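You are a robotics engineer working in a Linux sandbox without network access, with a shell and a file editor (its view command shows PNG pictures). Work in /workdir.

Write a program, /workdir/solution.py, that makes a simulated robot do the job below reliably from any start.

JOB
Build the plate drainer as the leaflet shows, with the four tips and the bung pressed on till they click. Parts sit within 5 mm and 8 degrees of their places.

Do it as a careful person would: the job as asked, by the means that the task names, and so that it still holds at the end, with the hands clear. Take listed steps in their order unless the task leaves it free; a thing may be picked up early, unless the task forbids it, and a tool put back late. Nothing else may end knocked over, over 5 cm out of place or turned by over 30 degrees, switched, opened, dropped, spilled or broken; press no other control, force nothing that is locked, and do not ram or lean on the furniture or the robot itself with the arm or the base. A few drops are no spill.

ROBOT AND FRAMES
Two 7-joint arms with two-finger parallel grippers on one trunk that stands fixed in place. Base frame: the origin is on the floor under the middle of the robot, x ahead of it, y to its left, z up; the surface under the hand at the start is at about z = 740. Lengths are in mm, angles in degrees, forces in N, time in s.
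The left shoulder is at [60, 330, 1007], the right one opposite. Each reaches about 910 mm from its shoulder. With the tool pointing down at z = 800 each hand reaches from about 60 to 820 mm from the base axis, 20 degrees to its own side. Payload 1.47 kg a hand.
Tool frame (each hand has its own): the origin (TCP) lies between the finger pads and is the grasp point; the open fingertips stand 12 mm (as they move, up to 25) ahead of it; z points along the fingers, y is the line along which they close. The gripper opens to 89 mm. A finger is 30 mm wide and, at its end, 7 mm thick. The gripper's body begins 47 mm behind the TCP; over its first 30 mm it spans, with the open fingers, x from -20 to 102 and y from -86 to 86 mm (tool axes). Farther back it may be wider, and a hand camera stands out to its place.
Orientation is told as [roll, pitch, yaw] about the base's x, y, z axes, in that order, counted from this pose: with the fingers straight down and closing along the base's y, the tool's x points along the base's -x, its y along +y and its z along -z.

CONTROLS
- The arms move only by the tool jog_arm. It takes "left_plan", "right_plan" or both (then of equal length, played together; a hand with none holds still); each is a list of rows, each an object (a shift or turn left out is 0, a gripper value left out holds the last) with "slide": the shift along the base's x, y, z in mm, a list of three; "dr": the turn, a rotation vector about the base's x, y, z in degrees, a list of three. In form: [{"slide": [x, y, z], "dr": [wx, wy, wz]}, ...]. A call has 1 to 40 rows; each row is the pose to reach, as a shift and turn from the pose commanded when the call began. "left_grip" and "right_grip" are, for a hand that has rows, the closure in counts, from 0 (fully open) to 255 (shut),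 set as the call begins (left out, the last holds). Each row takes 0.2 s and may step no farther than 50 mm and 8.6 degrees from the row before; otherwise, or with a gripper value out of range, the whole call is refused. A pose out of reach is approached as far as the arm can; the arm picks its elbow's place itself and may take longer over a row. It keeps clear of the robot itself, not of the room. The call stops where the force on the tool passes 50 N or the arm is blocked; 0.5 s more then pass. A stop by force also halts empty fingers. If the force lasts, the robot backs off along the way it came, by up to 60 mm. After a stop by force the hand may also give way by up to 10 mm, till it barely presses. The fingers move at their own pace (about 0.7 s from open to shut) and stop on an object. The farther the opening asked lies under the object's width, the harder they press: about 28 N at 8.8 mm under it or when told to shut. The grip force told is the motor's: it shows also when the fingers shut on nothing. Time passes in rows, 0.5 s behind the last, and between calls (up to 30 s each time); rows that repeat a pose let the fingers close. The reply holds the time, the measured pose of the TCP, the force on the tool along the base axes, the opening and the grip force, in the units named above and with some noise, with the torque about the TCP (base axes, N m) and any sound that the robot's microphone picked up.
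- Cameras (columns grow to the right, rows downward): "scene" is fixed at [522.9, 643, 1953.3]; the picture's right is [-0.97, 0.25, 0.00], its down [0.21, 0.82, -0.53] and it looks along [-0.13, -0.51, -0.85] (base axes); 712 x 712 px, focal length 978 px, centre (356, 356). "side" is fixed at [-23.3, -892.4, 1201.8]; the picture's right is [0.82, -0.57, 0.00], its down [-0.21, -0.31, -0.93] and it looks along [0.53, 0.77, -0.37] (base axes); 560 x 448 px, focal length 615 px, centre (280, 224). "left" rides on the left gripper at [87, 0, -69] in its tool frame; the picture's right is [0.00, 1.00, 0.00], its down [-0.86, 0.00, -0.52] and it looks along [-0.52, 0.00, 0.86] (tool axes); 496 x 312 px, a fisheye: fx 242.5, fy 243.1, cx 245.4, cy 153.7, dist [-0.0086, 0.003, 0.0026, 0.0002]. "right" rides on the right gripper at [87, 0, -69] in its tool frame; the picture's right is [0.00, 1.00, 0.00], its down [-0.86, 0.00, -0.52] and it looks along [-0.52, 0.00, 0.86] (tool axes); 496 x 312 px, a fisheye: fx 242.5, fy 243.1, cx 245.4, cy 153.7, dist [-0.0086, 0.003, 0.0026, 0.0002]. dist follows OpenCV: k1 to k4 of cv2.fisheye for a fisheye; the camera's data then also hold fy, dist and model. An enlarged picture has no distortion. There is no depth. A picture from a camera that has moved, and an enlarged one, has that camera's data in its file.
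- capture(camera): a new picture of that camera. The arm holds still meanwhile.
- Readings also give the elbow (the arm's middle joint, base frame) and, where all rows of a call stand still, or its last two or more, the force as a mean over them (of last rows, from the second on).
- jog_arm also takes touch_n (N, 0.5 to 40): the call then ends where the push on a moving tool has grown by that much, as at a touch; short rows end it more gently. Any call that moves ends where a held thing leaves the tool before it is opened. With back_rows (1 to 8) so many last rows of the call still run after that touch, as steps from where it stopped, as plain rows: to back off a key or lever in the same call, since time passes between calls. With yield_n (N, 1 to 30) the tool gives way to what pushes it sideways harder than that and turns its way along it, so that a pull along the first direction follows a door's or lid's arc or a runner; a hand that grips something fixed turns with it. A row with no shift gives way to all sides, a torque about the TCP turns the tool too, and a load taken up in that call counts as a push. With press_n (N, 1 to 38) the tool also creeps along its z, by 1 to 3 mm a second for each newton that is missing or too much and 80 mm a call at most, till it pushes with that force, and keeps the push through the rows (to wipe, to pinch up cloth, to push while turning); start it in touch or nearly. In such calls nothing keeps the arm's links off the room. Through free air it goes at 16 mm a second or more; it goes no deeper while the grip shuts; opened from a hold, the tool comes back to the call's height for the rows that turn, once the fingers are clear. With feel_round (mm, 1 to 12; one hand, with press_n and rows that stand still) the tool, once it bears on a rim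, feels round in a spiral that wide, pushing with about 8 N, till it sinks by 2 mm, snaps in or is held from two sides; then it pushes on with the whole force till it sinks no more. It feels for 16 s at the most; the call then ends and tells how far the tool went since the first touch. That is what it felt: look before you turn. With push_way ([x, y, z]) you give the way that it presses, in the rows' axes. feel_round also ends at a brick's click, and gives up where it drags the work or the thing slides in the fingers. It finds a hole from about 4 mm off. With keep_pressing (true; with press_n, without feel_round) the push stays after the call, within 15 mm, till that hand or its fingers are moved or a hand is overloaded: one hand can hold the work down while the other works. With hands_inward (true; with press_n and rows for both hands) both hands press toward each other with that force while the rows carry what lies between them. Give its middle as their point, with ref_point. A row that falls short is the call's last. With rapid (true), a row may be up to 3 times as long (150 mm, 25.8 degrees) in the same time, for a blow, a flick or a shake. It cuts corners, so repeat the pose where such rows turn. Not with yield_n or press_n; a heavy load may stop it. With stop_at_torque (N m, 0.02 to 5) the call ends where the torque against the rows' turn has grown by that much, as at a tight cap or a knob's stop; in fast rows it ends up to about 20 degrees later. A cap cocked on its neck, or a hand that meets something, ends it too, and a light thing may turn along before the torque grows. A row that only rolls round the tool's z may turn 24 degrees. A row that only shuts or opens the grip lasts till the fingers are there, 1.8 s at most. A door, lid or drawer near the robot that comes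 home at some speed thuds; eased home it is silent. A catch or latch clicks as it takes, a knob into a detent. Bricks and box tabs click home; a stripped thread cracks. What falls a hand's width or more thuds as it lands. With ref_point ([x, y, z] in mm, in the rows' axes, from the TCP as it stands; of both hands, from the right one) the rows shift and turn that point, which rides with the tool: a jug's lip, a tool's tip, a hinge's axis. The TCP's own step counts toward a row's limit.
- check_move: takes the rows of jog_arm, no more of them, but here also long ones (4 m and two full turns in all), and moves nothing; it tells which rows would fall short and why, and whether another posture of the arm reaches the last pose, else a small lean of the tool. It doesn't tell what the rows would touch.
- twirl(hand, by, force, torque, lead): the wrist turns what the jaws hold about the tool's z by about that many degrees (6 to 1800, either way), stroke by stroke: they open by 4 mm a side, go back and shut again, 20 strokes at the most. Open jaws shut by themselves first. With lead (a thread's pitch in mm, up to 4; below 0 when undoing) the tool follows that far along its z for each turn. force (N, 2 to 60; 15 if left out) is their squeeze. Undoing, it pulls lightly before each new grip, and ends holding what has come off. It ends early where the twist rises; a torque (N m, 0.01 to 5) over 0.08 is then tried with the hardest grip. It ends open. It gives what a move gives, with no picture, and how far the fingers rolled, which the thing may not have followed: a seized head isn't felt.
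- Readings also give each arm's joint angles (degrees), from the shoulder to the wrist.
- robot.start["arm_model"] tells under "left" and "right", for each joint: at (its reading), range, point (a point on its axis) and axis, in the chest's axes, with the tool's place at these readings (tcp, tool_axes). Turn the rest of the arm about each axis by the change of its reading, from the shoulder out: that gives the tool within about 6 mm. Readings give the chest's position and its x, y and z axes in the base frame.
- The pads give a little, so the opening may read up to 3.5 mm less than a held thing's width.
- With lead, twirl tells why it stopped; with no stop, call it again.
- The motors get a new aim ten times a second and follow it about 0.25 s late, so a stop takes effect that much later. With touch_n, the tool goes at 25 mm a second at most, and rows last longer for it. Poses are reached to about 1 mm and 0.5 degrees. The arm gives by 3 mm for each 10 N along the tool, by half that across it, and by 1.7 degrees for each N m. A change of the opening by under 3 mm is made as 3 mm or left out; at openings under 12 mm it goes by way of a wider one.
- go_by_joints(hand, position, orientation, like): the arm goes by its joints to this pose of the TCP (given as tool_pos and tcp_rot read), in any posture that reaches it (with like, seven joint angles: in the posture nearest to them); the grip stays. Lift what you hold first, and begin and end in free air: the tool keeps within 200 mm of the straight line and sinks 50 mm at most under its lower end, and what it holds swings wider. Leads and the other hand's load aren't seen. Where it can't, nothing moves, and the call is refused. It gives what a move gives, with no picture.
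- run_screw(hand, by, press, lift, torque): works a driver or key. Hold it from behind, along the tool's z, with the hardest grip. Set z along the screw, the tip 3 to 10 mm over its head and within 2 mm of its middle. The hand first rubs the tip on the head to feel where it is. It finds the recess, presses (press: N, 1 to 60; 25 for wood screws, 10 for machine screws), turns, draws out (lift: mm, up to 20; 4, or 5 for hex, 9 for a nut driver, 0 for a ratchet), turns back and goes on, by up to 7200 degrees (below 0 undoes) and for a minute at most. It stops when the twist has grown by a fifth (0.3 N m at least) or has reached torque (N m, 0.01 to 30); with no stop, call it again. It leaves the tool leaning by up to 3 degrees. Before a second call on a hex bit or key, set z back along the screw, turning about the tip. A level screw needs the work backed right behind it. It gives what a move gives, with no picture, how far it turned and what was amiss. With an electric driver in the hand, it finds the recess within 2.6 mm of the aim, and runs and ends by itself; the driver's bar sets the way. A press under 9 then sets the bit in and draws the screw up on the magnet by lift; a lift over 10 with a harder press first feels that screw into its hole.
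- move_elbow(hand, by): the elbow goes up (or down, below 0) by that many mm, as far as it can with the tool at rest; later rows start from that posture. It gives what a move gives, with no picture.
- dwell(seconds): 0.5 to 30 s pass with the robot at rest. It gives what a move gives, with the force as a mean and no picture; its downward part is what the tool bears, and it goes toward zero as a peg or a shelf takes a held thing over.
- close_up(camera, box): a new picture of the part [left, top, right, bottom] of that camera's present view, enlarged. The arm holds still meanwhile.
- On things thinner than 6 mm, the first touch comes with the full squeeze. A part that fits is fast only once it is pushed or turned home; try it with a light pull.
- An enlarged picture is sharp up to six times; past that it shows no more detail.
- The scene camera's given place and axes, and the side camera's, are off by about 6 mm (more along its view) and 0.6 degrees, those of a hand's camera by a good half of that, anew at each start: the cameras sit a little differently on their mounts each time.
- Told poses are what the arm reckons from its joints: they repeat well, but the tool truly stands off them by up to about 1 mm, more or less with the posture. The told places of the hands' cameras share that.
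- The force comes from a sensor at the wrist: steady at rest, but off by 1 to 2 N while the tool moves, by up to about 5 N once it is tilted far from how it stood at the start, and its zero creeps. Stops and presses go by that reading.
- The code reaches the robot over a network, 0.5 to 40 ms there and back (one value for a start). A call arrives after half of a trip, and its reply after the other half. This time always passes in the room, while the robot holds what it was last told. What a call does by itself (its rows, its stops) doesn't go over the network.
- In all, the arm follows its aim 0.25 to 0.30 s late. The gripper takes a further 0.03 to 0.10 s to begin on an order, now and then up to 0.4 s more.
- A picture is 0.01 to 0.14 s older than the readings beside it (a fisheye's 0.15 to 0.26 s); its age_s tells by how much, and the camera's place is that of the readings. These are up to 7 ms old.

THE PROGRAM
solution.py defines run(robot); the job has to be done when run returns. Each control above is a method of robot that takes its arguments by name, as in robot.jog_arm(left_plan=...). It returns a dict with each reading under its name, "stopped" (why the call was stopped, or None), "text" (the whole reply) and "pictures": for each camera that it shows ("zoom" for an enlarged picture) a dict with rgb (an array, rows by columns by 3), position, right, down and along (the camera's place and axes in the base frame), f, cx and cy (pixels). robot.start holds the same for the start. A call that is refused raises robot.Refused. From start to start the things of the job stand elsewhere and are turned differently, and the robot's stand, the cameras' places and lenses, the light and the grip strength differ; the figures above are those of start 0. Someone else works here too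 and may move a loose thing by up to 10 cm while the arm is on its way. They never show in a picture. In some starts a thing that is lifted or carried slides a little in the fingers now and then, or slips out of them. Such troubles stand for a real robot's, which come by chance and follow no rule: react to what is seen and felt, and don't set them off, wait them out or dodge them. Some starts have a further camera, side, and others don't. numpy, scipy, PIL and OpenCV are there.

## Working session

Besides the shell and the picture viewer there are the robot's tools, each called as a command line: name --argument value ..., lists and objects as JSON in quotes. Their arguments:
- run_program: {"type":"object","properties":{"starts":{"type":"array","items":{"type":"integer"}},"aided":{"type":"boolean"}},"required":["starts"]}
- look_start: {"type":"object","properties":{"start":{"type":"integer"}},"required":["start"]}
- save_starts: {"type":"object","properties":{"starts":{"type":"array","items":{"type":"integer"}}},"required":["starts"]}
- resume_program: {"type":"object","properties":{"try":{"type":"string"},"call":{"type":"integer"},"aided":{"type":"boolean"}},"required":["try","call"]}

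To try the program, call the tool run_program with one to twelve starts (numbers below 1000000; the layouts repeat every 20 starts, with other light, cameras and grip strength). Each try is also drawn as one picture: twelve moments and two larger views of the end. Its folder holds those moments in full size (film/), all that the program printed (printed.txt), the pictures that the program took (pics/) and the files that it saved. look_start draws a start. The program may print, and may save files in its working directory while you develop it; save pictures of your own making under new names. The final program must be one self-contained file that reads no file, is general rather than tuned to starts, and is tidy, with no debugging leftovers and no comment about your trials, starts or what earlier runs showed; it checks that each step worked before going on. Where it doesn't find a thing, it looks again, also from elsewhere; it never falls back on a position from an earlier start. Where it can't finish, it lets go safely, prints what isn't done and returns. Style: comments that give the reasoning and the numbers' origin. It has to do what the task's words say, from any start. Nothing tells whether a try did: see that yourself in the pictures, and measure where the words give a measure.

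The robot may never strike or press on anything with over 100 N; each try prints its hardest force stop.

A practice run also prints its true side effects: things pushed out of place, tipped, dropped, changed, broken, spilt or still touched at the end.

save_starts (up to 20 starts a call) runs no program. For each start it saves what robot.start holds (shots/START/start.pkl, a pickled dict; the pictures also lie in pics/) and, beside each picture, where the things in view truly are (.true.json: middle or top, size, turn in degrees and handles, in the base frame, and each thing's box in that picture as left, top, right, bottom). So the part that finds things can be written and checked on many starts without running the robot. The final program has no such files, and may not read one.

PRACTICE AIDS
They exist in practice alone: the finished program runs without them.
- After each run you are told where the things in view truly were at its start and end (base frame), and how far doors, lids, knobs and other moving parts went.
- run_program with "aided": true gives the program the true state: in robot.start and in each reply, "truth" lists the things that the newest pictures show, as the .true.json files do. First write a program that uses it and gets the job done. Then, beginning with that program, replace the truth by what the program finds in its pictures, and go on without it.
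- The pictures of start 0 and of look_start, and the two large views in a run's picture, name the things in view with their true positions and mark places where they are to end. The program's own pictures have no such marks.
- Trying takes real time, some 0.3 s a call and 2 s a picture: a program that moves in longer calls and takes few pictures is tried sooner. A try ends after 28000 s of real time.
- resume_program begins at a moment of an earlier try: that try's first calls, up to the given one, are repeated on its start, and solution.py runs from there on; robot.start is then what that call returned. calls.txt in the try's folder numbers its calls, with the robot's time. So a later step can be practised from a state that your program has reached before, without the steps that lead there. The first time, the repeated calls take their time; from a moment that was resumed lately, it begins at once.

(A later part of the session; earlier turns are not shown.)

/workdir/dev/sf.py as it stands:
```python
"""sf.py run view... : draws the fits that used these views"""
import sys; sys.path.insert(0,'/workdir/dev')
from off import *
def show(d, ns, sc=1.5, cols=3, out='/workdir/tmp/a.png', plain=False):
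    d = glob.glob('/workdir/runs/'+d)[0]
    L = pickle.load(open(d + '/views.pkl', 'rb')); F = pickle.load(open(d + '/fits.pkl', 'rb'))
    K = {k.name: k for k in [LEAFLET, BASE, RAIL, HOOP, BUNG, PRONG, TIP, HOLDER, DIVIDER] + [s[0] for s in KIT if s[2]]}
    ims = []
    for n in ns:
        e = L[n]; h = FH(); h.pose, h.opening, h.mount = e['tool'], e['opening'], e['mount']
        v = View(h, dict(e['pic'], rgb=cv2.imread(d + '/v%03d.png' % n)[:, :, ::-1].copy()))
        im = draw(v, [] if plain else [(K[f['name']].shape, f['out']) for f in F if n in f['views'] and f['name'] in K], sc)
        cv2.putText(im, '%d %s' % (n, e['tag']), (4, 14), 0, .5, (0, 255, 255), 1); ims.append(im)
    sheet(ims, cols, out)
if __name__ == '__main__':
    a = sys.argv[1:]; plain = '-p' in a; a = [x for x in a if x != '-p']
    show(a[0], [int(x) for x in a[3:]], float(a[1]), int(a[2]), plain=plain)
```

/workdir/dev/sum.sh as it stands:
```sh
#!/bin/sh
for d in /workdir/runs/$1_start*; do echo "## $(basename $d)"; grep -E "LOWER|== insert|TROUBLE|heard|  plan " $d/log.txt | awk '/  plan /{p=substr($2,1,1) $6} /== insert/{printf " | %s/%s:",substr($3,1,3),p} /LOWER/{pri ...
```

```bash
cd /workdir; sh dev/sum.sh 018 | cut -c1-900; grep -n "left the tool" runs/018_*/log.txt | cut -c1-200; awk '/== pick tip/{n++} n>=4' runs/018_start5/log.txt | cut -c1-210 | head -70
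```

```text
## 018_start0
 | rai/l0: 0.2 | rai/l0: 2.2 | hoo/l0: -0.5 | hoo/l0: -0.4 | hoo/l0: 15.1 14.6 14.8 18.1 17.7 17.2 16.6 16.5 15.5 19.8 19.6 18.0 17.6 16.9 -2.0 | hoo/r0: -0.9 | hoo/r0: 0.1 | hoo/r0: -0.4 | bun/r15: 9.0 <snap> | pro/r0: 0.0 | pro/r0: -0.1 | pro/r0: -0.5 | pro/r0: -0.3 | tip/r0: 7.3 <snap> | tip/l0: 7.4 <snap> | tip/l0: 7.0 <snap> | tip/l12: 7.1 <snap> | hol/r0: -0.8 | div/r0: -0.0 !!pick the right arm cannot take the divider in that way!! | div/r0: 84.7 84.8 80.9 81.2 80.8 1.2
## 018_start2
 | rai/r0: 15.8 -0.4 | rai/l0: 0.4 | hoo/r0: 0.4 | hoo/l0: -0.5 | hoo/l0: -0.6 | hoo/l0: -0.8 | hoo/l0: -0.2 | hoo/l0: 0.4 | bun/r15: 9.2 <snap> | pro/r12: 19.6 -0.1 | pro/r12: 19.7 -0.4 | pro/r0: 19.0 -0.2 | pro/r0: 0.1 | tip/r12: 8.3 <snap> | tip/l12: 7.0 <snap> | tip/l24: 7.4 <snap> | tip/r12: 7.3 <snap> | hol/r15: -0.5 | div/r0: 83.7 83.7 79.7 84.3 79.6 0.4 | div/r0: 80.6 0.6
## 018_start5
 | rai/l0: 0.2 | rai/l0: 0.2 | hoo/l0: 24.0 24.0 23.7 24.0 23.5 23.1 18.5 17.4 17.0 16.7 -2.7 | hoo/l0: -0.4 | hoo/l0: 0.1 | hoo/l0: 23.9 24.0 23.9 22.6 21.6 21.7 -0.1 | hoo/l0: 16.1 15.8 -3.0 | hoo/l0: 15.8 -2.9 | bun/r15: 9.2 <snap> | pro/r24: 0.6 | pro/r12: 19.0 -0.8 | pro/r12: -0.3 | pro/r12: 19.1 -0.1 | tip/l0: 7.4 <snap> | tip/l12: 7.4 <snap> | tip/r12: 7.1 <snap> | tip/r24: 8.5 !!insert the tip is not in the fingers as it was!! | tip/r24: 0.5 -3.1 <snap> <pop> <thud> !!plan no hand can get at the tip!! !!plan no hand can get at the tip!! !!plan no hand can get at the tip!! !!plan no hand can get at the tip!! !!plan no hand can get at the tip!! !!plan no hand can get at the tip!! !!plan no hand can get at the tip!! !!plan no hand can get at the tip!! !!plan no hand can get at the tip!! !!plan no hand can get at the tip!! !!plan no hand can get at the tip!! !!plan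 no hand can get at
## 018_start6
 | rai/l0: 0.2 | rai/r0: -0.2 | hoo/l0: 0.2 | hoo/l0: -0.2 | hoo/l0: -0.2 | hoo/l0: -0.5 | hoo/l0: 0.1 | hoo/l0: -0.0 | bun/l15: 8.2 <snap> | pro/r12: 0.5 | pro/r0: 0.1 | pro/r0: 0.1 | pro/r0: 0.0 | tip/l0: 6.4 <snap> | tip/l0: 7.1 <snap> | tip/r12: 7.2 <snap> | tip/r24: 9.0 5.5 <snap> | hol/r0: -0.1 | div/r0: 1.1 | div/r0: 1.3
== pick tip t=610
   r t613.5 n10 [450.6, 313.5, 912.8] hd60 ln24 miss [-0.2, -0.2, 0.4, -0.0, -0.1, -0.0] F [0.0, -0.1, -0.2] op 28.8 st592 el1182 j7 2  
   look v146 right pick tip
     fit tip [146] sup 0.94 n 69 [2.2, -0.4, -0.0, 0.0, -0.0, 0.0]
   r t615.1 n5 [452.7, 312.6, 810.8] hd60 ln24 miss [-0.7, -0.0, 0.5, 0.1, -0.1, -0.0] F [-0.1, -0.1, 0.1] op 28.8 st584 el1147 j7 3  
   look v147 right pick tip
     fit tip [147] sup 0.93 n 75 [-0.9, 0.2, -0.0, 0.0, -0.0, -0.0]
   r t616.3 n3 [452.0, 313.0, 791.7] hd60 ln24 miss [-0.1, 0.1, -0.2, 0.0, -0.2, 0.0] F [0.0, -0.1, 0.0] op 28.8 st584 el1138 j7 3  
   r t618.2 n7 [452.6, 313.8, 772.1] hd60 ln24 miss [0.7, 0.2, 0.5, 0.1, -0.1, 0.0] F [0.2, -0.2, 0.2] op 28.8 st586 el1127 j7 3 {'touch_n': 4} 
   r t619.4 n2 [452.6, 313.7, 772.1] hd60 ln24 miss [0.3, 0.2, 0.2, 0.3, 0.3, 0.2] F [0.1, -0.3, 0.2] op 16.8 st585 el1127 j7 3  
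== insert tip t=619
   r t624.5 n21 [429.1, -73.7, 786.7] hd45 ln24 miss [-0.2, -0.7, -0.2, -0.1, 0.1, -0.1] F [0.4, -0.2, -0.8] op 16.8 st282 el1284 j7 -9  
   r t629.0 n20 [680.1, -70.8, 909.8] hd26 ln24 miss [-0.6, 0.7, 0.0, -0.0, 0.2, 0.1] F [0.2, -0.1, 0.2] op 16.8 st511 el1242 j7 3  
   look v148 right insert tip
     fit base [148] sup 0.78 n 518 [0.1, -0.5, 0.2, -0.1, -0.0, -0.0]
   look v149 right insert tip
     fit prong [149] sup 0.94 n 35 [-0.0, 0.0, 0.0, 0.1, -0.1, -0.0]
     fit tip [149] sup 0.86 n 62 [-0.1, -0.1, 0.5, -0.1, -0.4, -0.0]
     fit tip [149] sup 0.89 n 63 [-0.2, -0.1, 0.7, -0.1, -1.8, -0.0]
   r t630.6 n3 [680.3, -70.7, 901.5] hd26 ln24 miss [0.3, 0.8, 0.4, -0.1, -0.2, 0.0] F [0.2, -0.1, 0.5] op 16.8 st510 el1239 j7 4  
   r t631.5 n2 [680.0, -69.7, 897.1] hd26 ln24 miss [0.7, -0.2, -0.1, -0.1, -0.2, 0.0] F [0.3, 0.1, 0.4] op 16.8 st509 el1238 j7 4  
   r t633.4 n10 [679.5, -70.2, 892.2] hd26 ln24 miss [4.7, -0.0, -10.5, -0.0, 0.1, 0.0] F [0.2, 0.1, 1.3] op 16.8 st507 el1238 j7 4 {'touch_n': 3} ['stopped in row 7 (right hand): the force on the tool changed 
   LOWER touched True left 8.5 of 10.0
   r t635.5 n8 [682.5, -68.7, 891.4] hd26 ln26 miss [2.7, -0.0, 2.1, -0.1, 1.3, -0.2] F [0.4, -0.5, 14.5] op 16.8 st505 el1237 j7 4 {'press_n': 15, 'push_way': [0, 0, -1]} 
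   r t637.6 n8 [684.5, -67.8, 882.1] hd26 ln26 miss [-2.1, 0.1, 9.3, -0.0, 0.5, 0.1] F [0.6, 0.3, 19.4] op 16.8 st504 el1233 j7 4 {'press_n': 21, 'push_way': [0, 0, -1]} 
   r t639.8 n8 [686.7, -66.7, 874.9] hd26 ln27 miss [-1.0, -0.0, 7.5, 0.0, 0.7, -0.1] F [1.3, 0.6, 24.5] op 16.8 st503 el1230 j7 5 {'press_n': 28, 'push_way': [0, 0, -1]} 
   r t640.9 n3 [684.4, -68.1, 874.9] hd26 ln26 miss [-5.7, 0.2, 5.3, -0.0, -0.7, 0.1] F [1.1, 0.5, 18.0] op 16.8 st503 el1231 j7 5  
   r t642.1 n3 [682.7, -68.5, 874.8] hd26 ln26 miss [-4.0, -0.4, 4.2, 0.1, -0.6, -0.0] F [0.8, 0.3, 12.5] op 16.8 st503 el1231 j7 5  
   r t643.2 n3 [681.7, -68.8, 874.7] hd26 ln25 miss [-2.6, -0.2, 3.0, 0.0, -0.3, -0.0] F [0.8, 0.2, 9.6] op 16.8 st504 el1232 j7 4  
   r t644.3 n3 [680.8, -69.5, 874.8] hd26 ln25 miss [-2.2, 0.2, 2.0, 0.0, -0.2, -0.0] F [1.0, 0.5, 6.6] op 16.8 st503 el1232 j7 4  
   r t645.5 n3 [680.4, -69.3, 875.0] hd26 ln25 miss [-1.0, -0.4, 1.5, 0.1, -0.2, 0.0] F [1.2, 0.5, 4.6] op 16.8 st504 el1232 j7 4  
   r t646.6 n3 [680.3, -70.0, 875.2] hd26 ln25 miss [-1.4, 0.4, 1.6, 0.0, -0.2, 0.1] F [1.3, 0.5, 3.2] op 16.8 st504 el1232 j7 4  
   r t648.0 n4 [678.7, -70.7, 906.1] hd26 ln24 miss [-2.4, 0.1, 2.9, 0.3, -0.5, 0.0] F [0.2, 0.0, 0.4] op 16.8 st511 el1241 j7 3  
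   look v150 right insert tip
     fit base [150] sup 0.74 n 521 [0.0, 0.2, 0.3, -0.0, -0.1, 0.0]
   look v151 right insert tip
     fit prong [151] sup 0.97 n 40 [0.2, 0.1, 0.0, 0.2, 0.3, 0.0]
     fit tip [151] sup 0.35 n 62 [0.5, 0.2, 0.2, -0.1, 0.1, -0.0]
     fit tip [151] sup 0.42 n 61 [2.6, 0.1, -2.3, -0.0, 2.3, 0.0]
!! TROUBLE in insert the tip is not in the fingers as it was
== insert tip t=648
   r t650.4 n6 [679.4, -70.4, 910.3] hd26 ln24 miss [0.3, -0.6, -0.3, 0.0, -0.0, 0.1] F [0.0, -0.1, 0.4] op 16.8 st510 el1242 j7 3  
   look v152 right insert tip
     fit base [152] sup 0.76 n 520 [0.0, 0.0, 0.2, -0.1, -0.0, -0.1]
   look v153 right insert tip
     fit prong [153] sup 0.97 n 36 [0.0, 0.0, 0.0, 0.1, -0.2, 0.0]
     fit tip [153] sup 0.36 n 63 [0.5, 0.2, 0.2, -0.1, 0.1, 0.0]
     fit tip [153] sup 0.41 n 61 [2.7, -0.0, -2.5, 0.0, 1.4, 0.0]
   r t652.0 n3 [678.4, -71.7, 901.5] hd26 ln24 miss [-0.8, 0.5, -0.0, 0.0, 0.1, -0.0] F [0.3, -0.1, 0.5] op 16.8 st507 el1241 j7 3  
   r t652.9 n2 [678.7, -71.3, 896.8] hd26 ln24 miss [-0.3, 0.2, -0.1, 0.0, 0.1, -0.0] F [0.3, 0.0, 0.6] op 16.8 st507 el1239 j7 3  
   r t655.7 n10 [679.6, -70.7, 884.3] hd26 ln24 miss [2.2, 0.1, -2.9, 0.0, 0.1, -0.0] F [0.1, 0.0, 1.4] op 16.8 st506 el1235 j7 4 {'touch_n': 3} ['stopped in row 10 (right hand): the force on the tool changed b
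   LOWER touched True left 0.5 of 10.0
   r t657.8 n8 [682.3, -69.0, 883.3] hd26 ln26 miss [2.5, -0.3, 2.2, -0.1, 1.3, -0.1] F [0.1, 0.0, 14.5] op 16.8 st504 el1234 j7 4 {'press_n': 15, 'push_way': [0, 0, -1]} 
   r t660.0 n8 [684.2, -68.0, 882.3] hd26 ln26 miss [1.5, -0.1, 1.8, -0.1, 0.6, -0.1] F [0.2, 0.1, 19.9] op 16.8 st504 el1233 j7 4 {'press_n': 21, 'push_way': [0, 0, -1]} 
   r t662.1 n8 [680.7, -69.5, 856.0] hd26 ln26 miss [-15.0, -0.2, 21.9, -0.0, -0.5, 0.0] F [-10.4, -4.8, 24.9] op 16.4 st499 el1226 j7 5 {'press_n': 28, 'push_way': [0, 0, -1]} 
   r t663.2 n3 [680.1, -69.9, 856.2] hd26 ln25 miss [-3.8, 0.1, 6.2, 0.1, -0.3, 0.0] F [-6.2, -2.9, 15.7] op 16.4 st500 el1226 j7 5  
   r t664.4 n3 [679.3, -70.4, 856.7] hd26 ln25 miss [-2.7, 0.1, 3.4, 0.0, -0.3, 0.0] F [-3.5, -1.7, 11.0] op 16.4 st500 el1227 j7 4  
   r t665.5 n3 [678.6, -70.4, 856.5] hd26 ln25 miss [-2.1, -0.3, 2.9, -0.0, -0.3, 0.1] F [-2.7, -1.7, 7.9] op 16.4 st500 el1227 j7 4  
   r t666.6 n3 [678.3, -70.5, 856.8] hd26 ln25 miss [-1.2, -0.0, 1.7, 0.1, -0.3, 0.0] F [-2.1, -1.4, 4.7] op 16.4 st501 el1227 j7 4  
   r t667.8 n3 [677.7, -70.5, 856.8] hd26 ln24 miss [-1.7, -0.3, 1.9, 0.0, -0.2, 0.0] F [-1.7, -1.1, 3.6] op 16.4 st501 el1227 j7 4  
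   r t668.9 n3 [678.1, -70.6, 857.0] hd26 ln24 miss [-0.1, 0.3, 0.9, -0.0, -0.1, 0.1] F [-2.0, -1.2, 1.4] op 16.4 st501 el1227 j7 4  
   r t670.5 n5 [679.9, -70.6, 909.1] hd26 ln24 miss [0.7, 0.1, 1.1, 0.0, 0.1, -0.0] F [0.4, 0.0, 0.2] op 16.4 st510 el1242 j7 3  
   look v154 right insert tip
     fit base [154] sup 0.76 n 517 [0.1, 0.2, -0.0, -0.0, -0.0, 0.1]
   look v155 right insert tip
     fit prong [155] sup 0.96 n 31 [-0.0, 0.0, 0.0, -0.1, -0.2, -0.0]
     fit tip [155] sup 0.36 n 59 [1.2, 0.1, 1.0, -0.0, 0.1, 0.0]
     fit tip [155] sup 0.35 n 60 [1.4, 0.2, 0.9, -0.0, 0.1, 0.0]
   r t671.8 n2 [678.2, -71.5, 901.6] hd26 ln24 miss [-0.2, 0.5, 0.3, -0.2, -0.3, -0.0] F [0.3, 0.1, 0.5] op 16.4 st509 el1241 j7 3  
   r t672.7 n2 [678.1, -71.5, 897.0] hd26 ln24 miss [-0.1, 0.5, -0.1, -0.1, -0.3, -0.0] F [0.1, -0.1, 0.3] op 16.4 st508 el1239 j7 3  
```

```bash
cd /workdir; python3 dev/sf.py 018_start5 1.0 3 149 151 155 -p; awk '/== pick tip/{n++} n>=4' runs/018_start5/log.txt | cut -c1-170 | sed -n 71,125p | grep -v "^   r t.*n3 "; grep -n -B8 -A3 "LOWER touched True left 9.0 of 10" runs/018_start6/log.txt | cut -c1-200
```

```text
   r t675.3 n10 [678.4, -70.7, 880.9] hd26 ln24 miss [0.5, -0.1, 0.3, -0.3, 0.2, -0.1] F [0.1, -0.1, 0.5] op 16.4 st504 el1235 j7 4 {'touch_n': 3} 
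   LOWER touched False left -3.1 of 10.0
   r t677.4 n8 [682.0, -68.2, 876.4] hd26 ln26 miss [2.3, -0.7, 6.0, -0.3, 1.7, -0.1] F [1.0, 0.0, 14.9] op 16.4 st502 el1233 j7 4 {'press_n': 15, 'push_way': [0, 0, -1]}
   r t679.6 n8 [684.2, -67.2, 875.9] hd26 ln27 miss [2.0, 0.1, 1.5, 0.0, 0.7, -0.1] F [1.2, 0.4, 20.6] op 16.4 st502 el1232 j7 4 {'press_n': 21, 'push_way': [0, 0, -1]} 
   r t681.7 n8 [680.6, -69.1, 861.4] hd26 ln26 miss [-10.1, 0.0, 11.1, 0.1, -1.0, -0.0] F [-4.6, -2.1, 18.0] op 16.4 st500 el1228 j7 5 {'press_n': 28, 'push_way': [0, 0, 
   r t688.5 n2 [678.5, -71.4, 858.0] hd26 ln24 miss [0.4, 0.6, 0.4, 0.0, -0.0, -0.0] F [0.3, -0.1, 0.4] op 28.4 st502 el1228 j7 4  ['heard: thud']
   r t690.1 n5 [677.4, -70.7, 888.1] hd26 ln24 miss [-0.3, -0.7, -0.1, -0.0, -0.0, -0.0] F [0.3, 0.0, 0.5] op 28.4 st504 el1238 j7 4  
   r t691.0 n2 [677.6, -71.0, 913.3] hd26 ln24 miss [-0.1, 0.0, -0.1, 0.0, -0.0, -0.0] F [0.5, -0.1, 0.2] op 28.4 st509 el1244 j7 3  
   look v156 right insert tip
     fit tip [156] sup 0.19 n 75 [-0.0, -0.6, 0.1, 1.0, -0.1, 0.0]
== locate tip t=691
   snap 17
   r t694.5 n14 [622.9, -33.2, 909.1] hd120 ln0 miss [-0.1, 0.4, -0.1, 0.2, -0.1, 0.1] F [0.1, 0.1, -0.2] op 88.0 st581 el1202 j7 -80  
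   look v157 right locate tip
   r t697.5 n12 [717.6, -26.8, 912.8] hd40 ln15 miss [0.8, 0.4, -0.3, 0.2, 0.0, 0.2] F [0.0, 0.2, 0.1] op 88.0 st602 el1177 j7 -11  
   look v158 right locate tip
   r t699.9 n9 [736.6, -148.5, 911.9] hd-20 ln15 miss [0.2, 0.0, 0.4, -0.0, 0.1, 0.0] F [0.3, 0.0, 0.3] op 88.0 st588 el1197 j7 43  
   look v159 right locate tip
   r t703.2 n14 [626.4, -100.8, 908.5] hd-120 ln0 miss [0.0, -0.1, 0.5, -0.1, -0.1, 0.1] F [0.0, 0.0, -0.2] op 88.0 st555 el1233 j7 138  
   look v160 right locate tip
   guesses [('0.57', [656, -78, 755])]
     fallen tip [157, 158, 159, 160] sup 0.48 n 339 [654.1, -79.6, 756.8] tilt 28
   r t710.2 n9 [652.7, -150.9, 908.5] hd-60 ln0 miss [-0.3, 0.2, 0.5, -0.2, 0.1, 0.1] F [0.1, 0.0, -0.2] op 88.0 st564 el1228 j7 76  
   look v161 right locate tip
   r t713.6 n14 [710.8, -12.9, 912.0] hd40 ln15 miss [-0.2, 0.6, 0.2, 0.2, -0.0, -0.1] F [0.1, -0.2, 0.1] op 88.0 st602 el1178 j7 -10  
   look v162 right locate tip
   r t717.0 n14 [571.8, -95.8, 908.8] hd140 ln0 miss [0.3, 0.3, 0.2, -0.1, -0.3, -0.0] F [0.2, 0.2, -0.3] op 88.0 st508 el1255 j7 -104  
   look v163 right locate tip
     fallen tip [161, 162, 163] sup 0.45 n 195 [653.7, -79.7, 754.7] tilt 169
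   r t720.7 n7 [602.5, 43.0, 913.0] hd100 ln15 miss [-0.4, -0.3, -0.9, 0.2, -0.2, 0.1] F [0.2, -0.4, -0.2] op 88.0 st576 el1201 j7 -64  
   look v164 right locate tip
   r t723.0 n9 [718.6, 26.8, 913.9] hd40 ln30 miss [0.1, -0.3, -0.4, 0.2, 0.3, 0.1] F [0.3, -0.1, 0.6] op 88.0 st567 el1196 j7 -12  
   look v165 right locate tip
   r t725.0 n7 [742.6, -103.6, 911.6] hd0 ln15 miss [-0.6, -0.3, 0.5, -0.0, -0.1, -0.3] F [0.2, 0.0, 0.1] op 88.0 st599 el1185 j7 22  
   look v166 right locate tip
   r t728.4 n14 [610.5, -24.3, 909.2] hd-100 ln0 miss [0.1, 0.1, -0.2, -0.3, 0.2, 0.3] F [0.3, -0.1, -0.1] op 88.0 st575 el1216 j7 124  
   look v167 right locate tip
   guesses [('0.60', [655, -78, 755])]
     fallen tip [164, 165, 166, 167] sup 0.54 n 297 [655.3, -79.0, 755.2] tilt 152
   r t735.2 n7 [653.8, -150.2, 909.6] hd-60 ln0 miss [-0.4, 0.3, -0.6, 0.0, -0.1, 0.0] F [0.0, 0.2, -0.2] op 88.0 st565 el1226 j7 73  
   look v168 right locate tip
   r t738.5 n14 [712.4, -11.8, 911.9] hd40 ln15 miss [0.4, 0.5, 0.5, 0.0, -0.1, -0.1] F [0.4, -0.4, 0.3] op 88.0 st604 el1178 j7 -13  
   look v169 right locate tip
   r t741.9 n14 [572.8, -95.2, 908.7] hd140 ln0 miss [0.4, 0.1, 0.3, -0.2, 0.0, -0.2] F [0.2, 0.0, -0.3] op 88.0 st509 el1258 j7 -107  
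   look v170 right locate tip
     fallen tip [168, 169, 170] sup 0.44 n 190 [654.1, -79.8, 754.3] tilt 170
   r t745.3 n4 [634.4, -168.0, 908.4] hd120 ln0 miss [-0.8, 0.2, 0.6, 0.3, 0.2, 0.3] F [0.1, 0.0, -0.3] op 88.0 st543 el1239 j7 -96  
   look v171 right locate tip
   r t748.7 n14 [746.2, -113.3, 912.7] hd20 ln15 miss [0.2, -0.1, -0.4, -0.1, -0.1, -0.0] F [0.3, -0.1, 0.2] op 88.0 st596 el1188 j7 -1  
   look v172 right locate tip
653-     fit base [116] sup 0.72 n 507 [-0.7, 0.6, 0.5, 0.1, 0.0, -0.1]
654-   look v117 right insert tip
655-     fit prong [117] sup 0.91 n 52 [0.5, 0.2, 0.0, 0.8, 0.5, 0.0]
656-     fit tip [117] sup 0.84 n 64 [0.0, -0.2, 0.2, -0.1, 0.2, -0.0]
657-     fit tip [117] sup 0.82 n 70 [-0.9, -0.1, 1.1, -0.1, 1.3, -0.0]
658-   r t555.0 n2 [522.6, -73.7, 901.6] hd28 ln24 miss [-0.6, -0.1, 0.6, -0.0, -0.2, -0.1] F [0.0, -0.4, 0.5] op 16.9 st372 el1296 j7 3  
659-   r t556.0 n2 [523.0, -73.8, 897.7] hd28 ln24 miss [0.2, 0.1, -0.3, -0.0, -0.1, -0.1] F [0.5, -0.2, 0.8] op 16.9 st371 el1295 j7 3  
660-   r t557.6 n10 [523.6, -73.0, 893.3] hd28 ln24 miss [5.7, -0.3, -10.6, -0.0, 0.0, -0.1] F [0.4, 0.0, 1.5] op 16.9 st370 el1295 j7 3 {'touch_n': 3} ['stopped in row 6 (right hand): the force on th
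661:   LOWER touched True left 9.0 of 10.0
662-   r t559.8 n8 [526.7, -71.9, 892.6] hd28 ln25 miss [2.7, 0.5, 2.0, -0.2, 1.2, -0.1] F [0.4, -0.9, 14.6] op 16.9 st368 el1294 j7 4 {'press_n': 15, 'push_way': [0, 0, -1]} 
663-   r t561.9 n8 [529.0, -70.8, 891.6] hd28 ln26 miss [1.9, 0.1, 2.0, 0.0, 0.7, 0.0] F [1.1, -0.7, 21.0] op 16.9 st368 el1293 j7 4 {'press_n': 21, 'push_way': [0, 0, -1]} 
664-   r t564.1 n8 [530.7, -69.8, 890.7] hd28 ln26 miss [1.4, -0.1, 1.7, -0.2, 0.7, -0.1] F [1.5, -0.8, 27.9] op 16.9 st367 el1293 j7 5 {'press_n': 28, 'push_way': [0, 0, -1]} 
```

View /workdir/tmp/a.png

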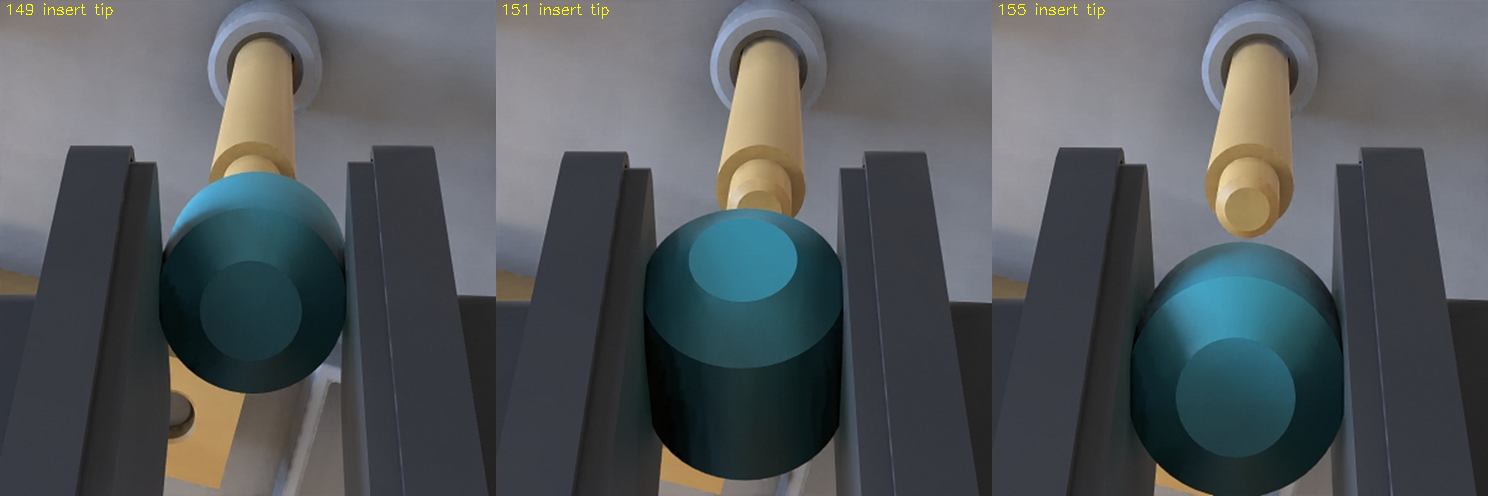

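```bash
cd /workdir; grep -E "fallen tip|FOUND|guesses" runs/018_start5/log.txt | cut -c1-150; python3 dev/sf.py 018_start5 1.0 3 157 158 160 161 162 163
```

```text
   guesses [('0.57', [656, -78, 755])]
     fallen tip [157, 158, 159, 160] sup 0.48 n 339 [654.1, -79.6, 756.8] tilt 28
     fallen tip [161, 162, 163] sup 0.45 n 195 [653.7, -79.7, 754.7] tilt 169
   guesses [('0.60', [655, -78, 755])]
     fallen tip [164, 165, 166, 167] sup 0.54 n 297 [655.3, -79.0, 755.2] tilt 152
     fallen tip [168, 169, 170] sup 0.44 n 190 [654.1, -79.8, 754.3] tilt 170
   guesses [('0.64', [653, -80, 757])]
     fallen tip [171, 172, 173, 174] sup 0.51 n 217 [654.1, -79.2, 753.6] tilt 177
     fallen tip [175, 176, 177] sup 0.48 n 191 [654.2, -79.8, 755.0] tilt 165
   guesses [('0.40', [656, -79, 762])]
     fallen tip [178, 179, 180, 181] sup 0.46 n 178 [656.3, -78.9, 756.9] tilt 76
     fallen tip [182, 183, 184] sup 0.41 n 236 [653.6, -80.0, 756.0] tilt 11
   guesses [('0.34', [659, -78, 759]), ('0.26', [572, -239, 759]), ('0.26', [616, -236, 759]), ('0.24', [527, -243, 759]), ('0.23', [574, -242, 770]),
     fallen tip [185, 186, 187, 188] sup 0.40 n 184 [653.1, -76.6, 755.4] tilt 96
     fallen tip [185, 186, 187, 188] sup 0.67 n 72 [572.3, -240.5, 756.8] tilt 5
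     fallen tip [185, 186, 187, 188] sup 0.65 n 54 [617.1, -236.7, 755.9] tilt 1
     fallen tip [185, 186, 187, 188] sup 0.68 n 72 [528.0, -244.7, 757.2] tilt 7
     fallen tip [185, 186, 187, 188] sup 0.16 n 261 [573.7, -245.3, 769.8] tilt 93
     fallen tip [185, 186, 187, 188] sup 0.26 n 176 [632.8, -170.7, 850.8] tilt 87
     fallen tip [189, 190, 191] sup 0.47 n 54 [572.0, -240.9, 757.2] tilt 4
     fallen tip [192, 193, 194] sup 0.43 n 54 [527.8, -243.8, 757.7] tilt 6
   guesses [('0.37', [823, 64, 771]), ('0.32', [826, 59, 760]), ('0.30', [852, 100, 804]), ('0.28', [844, 86, 808]), ('0.27', [824, 59, 781])]
     fallen tip [195, 196, 197, 198] sup 0.25 n 302 [822.4, 70.1, 770.8] tilt 171
     fallen tip [195, 196, 197, 198] sup 0.22 n 311 [821.9, 61.3, 757.1] tilt 168
     fallen tip [195, 196, 197, 198] sup 0.41 n 240 [851.2, 99.8, 806.3] tilt 171
     fallen tip [195, 196, 197, 198] sup 0.43 n 324 [844.4, 86.4, 804.4] tilt 96
     fallen tip [195, 196, 197, 198] sup 0.31 n 306 [825.5, 59.8, 783.9] tilt 115
     fallen tip [199, 200, 201] sup 0.51 n 234 [848.7, 101.1, 806.7] tilt 90
   FOUND tip [849.0, 101.0, 807.0] tilt 90 fallen
```

View /workdir/tmp/a.png

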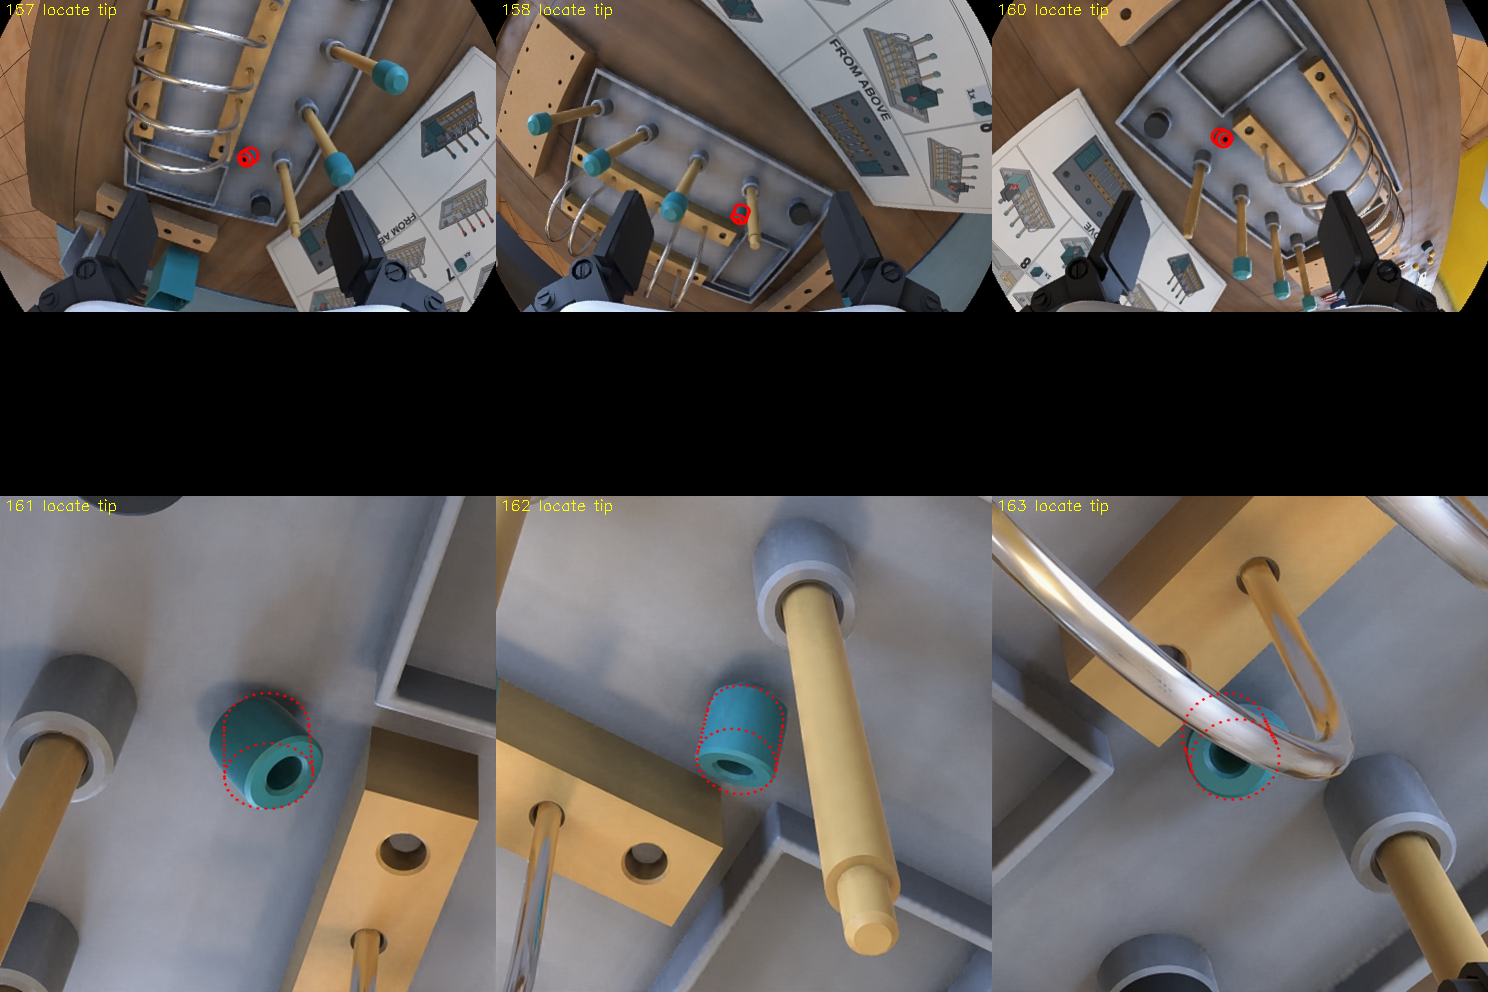

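```bash
cd /workdir; cat > dev/seg.sh <<'EOF'
#!/bin/sh
# seg.sh run kind n : the log of the n-th pick of this kind up to the next plan
awk -v k="$2" -v N="$3" '/^== pick /{if($3==k)n++; on=($3==k&&n==N)} /^== plan/{on=0} on' /workdir/runs/$1/log.txt | sed -E "s/ st[0-9]+ el[0-9]+ j7 -?[0-9]+//; s/\['stopped.*//; s/\{'touch_n': ([0-9]+)\}/T\1/; s/, /,/g" | grep -v "look v"
EOF
chmod +x dev/seg.sh; dev/seg.sh 018_start5 hoop 1 | head -64 | cut -c1-150
```

```text
== pick hoop t=156
   l t158.3 n7 [507.7,231.0,909.6] hd-90 ln0 miss [-0.5,-0.5,-0.6,-0.3,-0.2,0.2] F [-0.4,-0.3,0.3] op 15.6  
     fit hoop stand [34] sup 0.67 n 196 [0.1,-1.3,0.1,-0.0,-0.0,0.1]
     fit hoop [35] sup 0.87 n 102 [-0.0,0.3,-0.0,-0.2,-0.1,-0.0]
   l t159.8 n4 [507.8,230.1,884.3] hd-90 ln0 miss [0.0,-0.1,0.1,-0.2,-0.2,0.2] F [-0.3,-0.5,0.7] op 15.6  
   l t161.8 n7 [507.6,229.9,863.8] hd-90 ln0 miss [0.3,0.1,0.5,-0.2,-0.2,0.2] F [-0.2,-0.1,0.5] op 15.6 T4 
   l t162.9 n2 [507.6,230.0,863.9] hd-90 ln0 miss [0.0,0.1,0.2,-0.0,0.4,0.1] F [-0.2,-0.3,0.6] op 4.8  
== insert hoop t=163
   l t168.4 n21 [549.2,-5.1,902.6] hd11 ln0 miss [0.0,-0.3,0.7,0.3,-0.2,-0.2] F [-0.1,0.0,0.4] op 4.8  
   l t170.1 n6 [578.7,-63.3,905.5] hd11 ln0 miss [0.3,-0.0,-0.5,0.1,0.2,-0.2] F [-0.2,-0.1,0.2] op 4.8  
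     fit base [36] sup 0.88 n 644 [-0.1,-0.2,0.1,-0.1,0.0,0.1]
     fit rail [37] sup 0.94 n 167 [0.3,-0.6,0.1,0.1,-0.0,-0.0]
     fit rail [37] sup 0.94 n 173 [0.5,-0.6,0.2,0.1,0.0,-0.1]
     fit hoop [37] sup 0.74 n 86 [-0.0,-0.0,0.0,0.1,-0.0,-0.0]
     fit hoop [37] sup 0.87 n 75 [-3.9,0.0,0.2,0.1,-4.5,-0.0]
   l t171.8 n3 [589.9,-62.5,901.0] hd11 ln0 miss [0.1,-0.1,0.5,0.0,0.0,0.0] F [-0.1,-0.3,-0.2] op 4.8  
     fit rail [38] sup 0.91 n 98 [0.2,0.2,-0.0,0.0,0.0,0.0]
   LEG None
   l t172.8 n2 [585.8,-64.2,902.4] hd11 ln0 miss [-0.3,0.5,-0.6,0.0,0.0,0.0] F [0.0,-0.1,0.4] op 4.8  
     fit rail [39] sup 0.87 n 102 [-0.1,0.3,-0.0,0.0,0.0,0.0]
   LEG None
   l t174.1 n3 [594.7,-62.0,901.5] hd11 ln0 miss [0.2,0.3,-0.3,0.0,0.0,0.0] F [-0.2,-0.4,0.2] op 4.8  
     fit rail [40] sup 0.91 n 93 [0.1,-0.3,0.0,0.0,0.0,-0.0]
   LEG None
   l t175.4 n3 [581.9,-64.7,901.9] hd11 ln0 miss [0.0,0.3,0.2,-0.1,0.0,-0.0] F [0.0,-0.5,0.0] op 4.8  
     fit rail [41] sup 0.90 n 104 [0.2,0.1,-0.0,0.0,0.0,0.0]
   LEG None
   l t176.9 n4 [598.5,-60.7,900.8] hd11 ln0 miss [0.2,-0.4,0.1,0.1,-0.0,0.0] F [-0.4,-0.3,0.2] op 4.8  
     fit rail [42] sup 0.92 n 91 [-0.3,0.2,-0.0,0.0,-0.0,0.0]
   LEG None
   l t178.4 n4 [580.8,-62.6,897.4] hd11 ln4 miss [0.3,-0.6,0.2,-0.3,-0.2,-0.2] F [-0.2,-0.6,-0.2] op 4.8  
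   l t179.4 n2 [580.0,-63.4,892.8] hd11 ln5 miss [-0.6,-0.0,-0.2,0.1,0.4,-0.1] F [-0.2,-0.5,0.1] op 4.8  
   l t180.6 n12 [580.9,-63.0,891.6] hd11 ln4 miss [2.4,-0.2,-26.9,0.1,-0.2,-0.1] F [0.0,-0.6,0.8] op 4.8 T3 
   LOWER touched True left 24.0 of 22.0
   l t182.3 n12 [580.6,-63.9,891.6] hd11 ln4 miss [1.9,0.7,-26.9,-0.4,0.2,0.4] F [-0.1,-0.4,1.3] op 4.8 T6 
   LOWER touched True left 24.0 of 22.0
   l t184.0 n12 [581.0,-63.6,891.3] hd11 ln4 miss [2.3,0.4,-26.6,0.2,0.1,-0.1] F [-0.2,-0.1,1.0] op 4.8 T6 
   LOWER touched True left 23.7 of 22.0
   l t185.1 n2 [579.9,-63.0,905.3] hd11 ln4 miss [-0.6,-0.4,0.2,0.0,-0.2,-0.1] F [0.2,-0.2,0.2] op 4.8  
     fit base [43] sup 0.86 n 683 [-0.1,0.5,-0.3,-0.1,-0.0,0.0]
     fit rail [44] sup 0.93 n 165 [0.1,-1.1,0.2,0.1,-0.0,-0.0]
     fit rail [44] sup 0.93 n 162 [0.2,-0.7,0.2,0.1,0.0,-0.0]
     fit hoop [44] sup 0.83 n 76 [-0.0,0.1,0.0,1.1,-0.0,0.0]
     fit hoop [44] sup 0.83 n 76 [-1.1,0.2,0.4,1.1,-1.1,0.0]
   l t186.5 n2 [580.6,-65.1,898.7] hd11 ln4 miss [-0.2,-1.0,-0.1,0.0,0.1,-0.1] F [-0.1,-0.3,0.3] op 4.8  
     fit rail [45] sup 0.92 n 94 [-0.2,-0.1,0.0,0.0,-0.0,0.0]
   LEG None
   l t187.6 n2 [577.0,-67.0,898.5] hd11 ln4 miss [0.4,0.3,0.1,-0.0,-0.0,0.1] F [-0.5,-0.1,0.2] op 4.8  
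     fit rail [46] sup 0.88 n 99 [0.1,0.6,-0.0,-0.0,0.0,0.0]
   LEG None
   l t188.9 n3 [585.1,-64.4,898.2] hd11 ln4 miss [-0.2,-0.7,0.4,0.0,0.0,-0.1] F [-0.2,-0.6,0.2] op 4.8  
     fit rail [47] sup 0.91 n 95 [0.1,-0.2,0.0,0.0,0.0,0.0]
   LEG None
   l t190.2 n3 [572.8,-67.9,899.0] hd11 ln4 miss [-0.1,0.2,-0.4,-0.0,-0.0,0.1] F [0.3,-0.4,-0.2] op 4.8  
     fit rail [48] sup 0.91 n 99 [0.3,0.0,0.0,0.0,0.0,0.0]
   LEG None
   l t191.7 n4 [589.4,-65.2,899.0] hd11 ln4 miss [-0.1,0.6,-0.4,0.0,-0.0,-0.0] F [-0.2,0.0,0.0] op 4.8  
     fit rail [49] sup 0.89 n 96 [-0.1,-0.0,-0.0,0.0,0.0,-0.0]
   LEG None
   l t193.0 n3 [580.0,-62.7,897.1] hd11 ln4 miss [-0.2,-0.4,0.3,-0.2,-0.2,-0.2] F [0.1,-0.3,0.2] op 4.8  
   l t193.9 n2 [580.1,-63.1,892.2] hd11 ln5 miss [-0.2,0.0,0.2,-0.1,0.2,0.3] F [-0.2,-0.3,0.1] op 4.8  
   l t195.2 n12 [580.6,-63.4,891.4] hd11 ln5 miss [2.3,1.0,-26.9,-0.1,0.2,-0.2] F [-0.2,-0.3,1.0] op 4.8 T3 
   LOWER touched True left 24.0 of 22.0
   l t196.9 n12 [580.9,-63.2,890.9] hd11 ln4 miss [2.6,0.9,-26.4,0.1,-0.1,0.1] F [0.1,-0.3,1.5] op 4.8 T6 
```

```bash
cd /workdir; dev/seg.sh 018_start0 hoop 3 | grep -E "fit|LEG|LOWER" | cut -c1-100 | head -50
```

```text
     fit hoop stand [46] sup 0.86 n 211 [-0.2,0.0,-0.1,-0.0,0.0,-0.0]
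     fit hoop [47] sup 0.80 n 97 [-0.1,0.3,-0.0,-0.1,-0.1,0.4]
     fit base [48] sup 0.81 n 664 [0.2,-0.3,0.7,0.0,-0.1,0.0]
     fit rail [49] sup 0.93 n 221 [-0.1,-0.5,-0.0,0.0,0.0,-0.1]
     fit rail [49] sup 0.87 n 240 [-0.0,0.1,-0.2,0.1,0.0,-0.1]
     fit hoop [49] sup 0.76 n 88 [0.0,0.3,-0.0,-0.0,0.0,0.0]
     fit hoop [49] sup 0.85 n 80 [-3.7,0.2,0.9,0.0,-3.5,0.0]
     fit rail [50] sup 0.95 n 85 [0.1,0.2,-0.0,0.0,0.0,0.0]
   LEG [-1.35  0.    0.  ]
   LOWER touched True left 15.1 of 22.0
   LOWER touched True left 14.6 of 22.0
   LOWER touched True left 14.8 of 22.0
     fit base [51] sup 0.82 n 665 [-0.2,-0.1,0.4,-0.0,-0.0,-0.1]
     fit rail [52] sup 0.93 n 225 [-0.3,-0.2,0.0,0.0,-0.0,0.0]
     fit rail [52] sup 0.88 n 241 [-0.1,-0.1,-0.0,0.1,-0.0,0.0]
     fit hoop [52] sup 0.68 n 85 [-0.0,-0.1,0.0,0.5,-0.0,-0.0]
     fit hoop [52] sup 0.85 n 78 [-1.7,0.1,-0.2,0.5,-4.4,0.0]
     fit rail [53] sup 0.90 n 85 [0.4,0.4,-0.0,0.0,0.0,0.0]
   LEG [4.05 1.05 0.  ]
   LOWER touched True left 18.1 of 22.0
   LOWER touched True left 17.7 of 22.0
   LOWER touched True left 17.2 of 22.0
     fit base [54] sup 0.81 n 718 [0.2,0.4,0.8,0.0,-0.1,0.1]
     fit rail [55] sup 0.92 n 218 [-0.4,-0.4,-0.1,0.0,0.0,-0.0]
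     fit rail [55] sup 0.87 n 225 [-0.1,0.0,-0.1,0.1,0.0,-0.0]
     fit hoop [55] sup 0.65 n 85 [-0.0,0.2,-0.0,0.8,0.0,0.0]
     fit hoop [55] sup 0.75 n 64 [-1.7,0.2,-0.6,0.9,-3.1,0.0]
     fit rail [56] sup 0.90 n 85 [-0.0,-0.3,0.0,0.0,-0.0,-0.0]
   LEG [3.   1.05 0.  ]
   LOWER touched True left 16.6 of 22.0
   LOWER touched True left 16.5 of 22.0
   LOWER touched True left 15.5 of 22.0
     fit base [57] sup 0.80 n 702 [-0.3,-0.6,0.4,-0.0,-0.0,-0.0]
     fit rail [58] sup 0.93 n 215 [0.2,0.6,0.0,-0.0,0.0,-0.0]
     fit rail [58] sup 0.89 n 227 [0.2,0.0,0.1,0.1,-0.0,-0.0]
     fit hoop [58] sup 0.56 n 90 [-0.0,0.5,-0.0,1.4,-0.0,0.0]
     fit hoop [58] sup 0.71 n 55 [-2.1,0.5,-1.8,0.2,-4.3,0.0]
     fit rail [59] sup 0.90 n 84 [-0.1,-0.1,0.0,0.0,0.0,0.0]
   LEG [3.6  1.35 0.  ]
   LOWER touched True left 19.8 of 22.0
   LOWER touched True left 19.6 of 22.0
   LOWER touched True left 18.0 of 22.0
     fit base [60] sup 0.83 n 743 [-0.0,0.4,0.8,-0.0,0.0,0.0]
     fit rail [61] sup 0.93 n 217 [0.1,-0.1,-0.1,-0.0,0.0,0.0]
     fit rail [61] sup 0.89 n 215 [0.0,-0.0,-0.0,0.0,0.0,0.0]
     fit hoop [61] sup 0.53 n 59 [-0.0,0.2,-0.0,0.5,-0.0,0.0]
     fit hoop [61] sup 0.61 n 51 [-1.3,0.6,-1.4,-0.1,-4.9,0.0]
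     fit rail [62] sup 0.93 n 87 [-0.1,-0.0,-0.0,0.0,-0.0,-0.0]
   LEG [-0.9  0.9  0. ]
   LOWER touched True left 17.6 of 22.0
```

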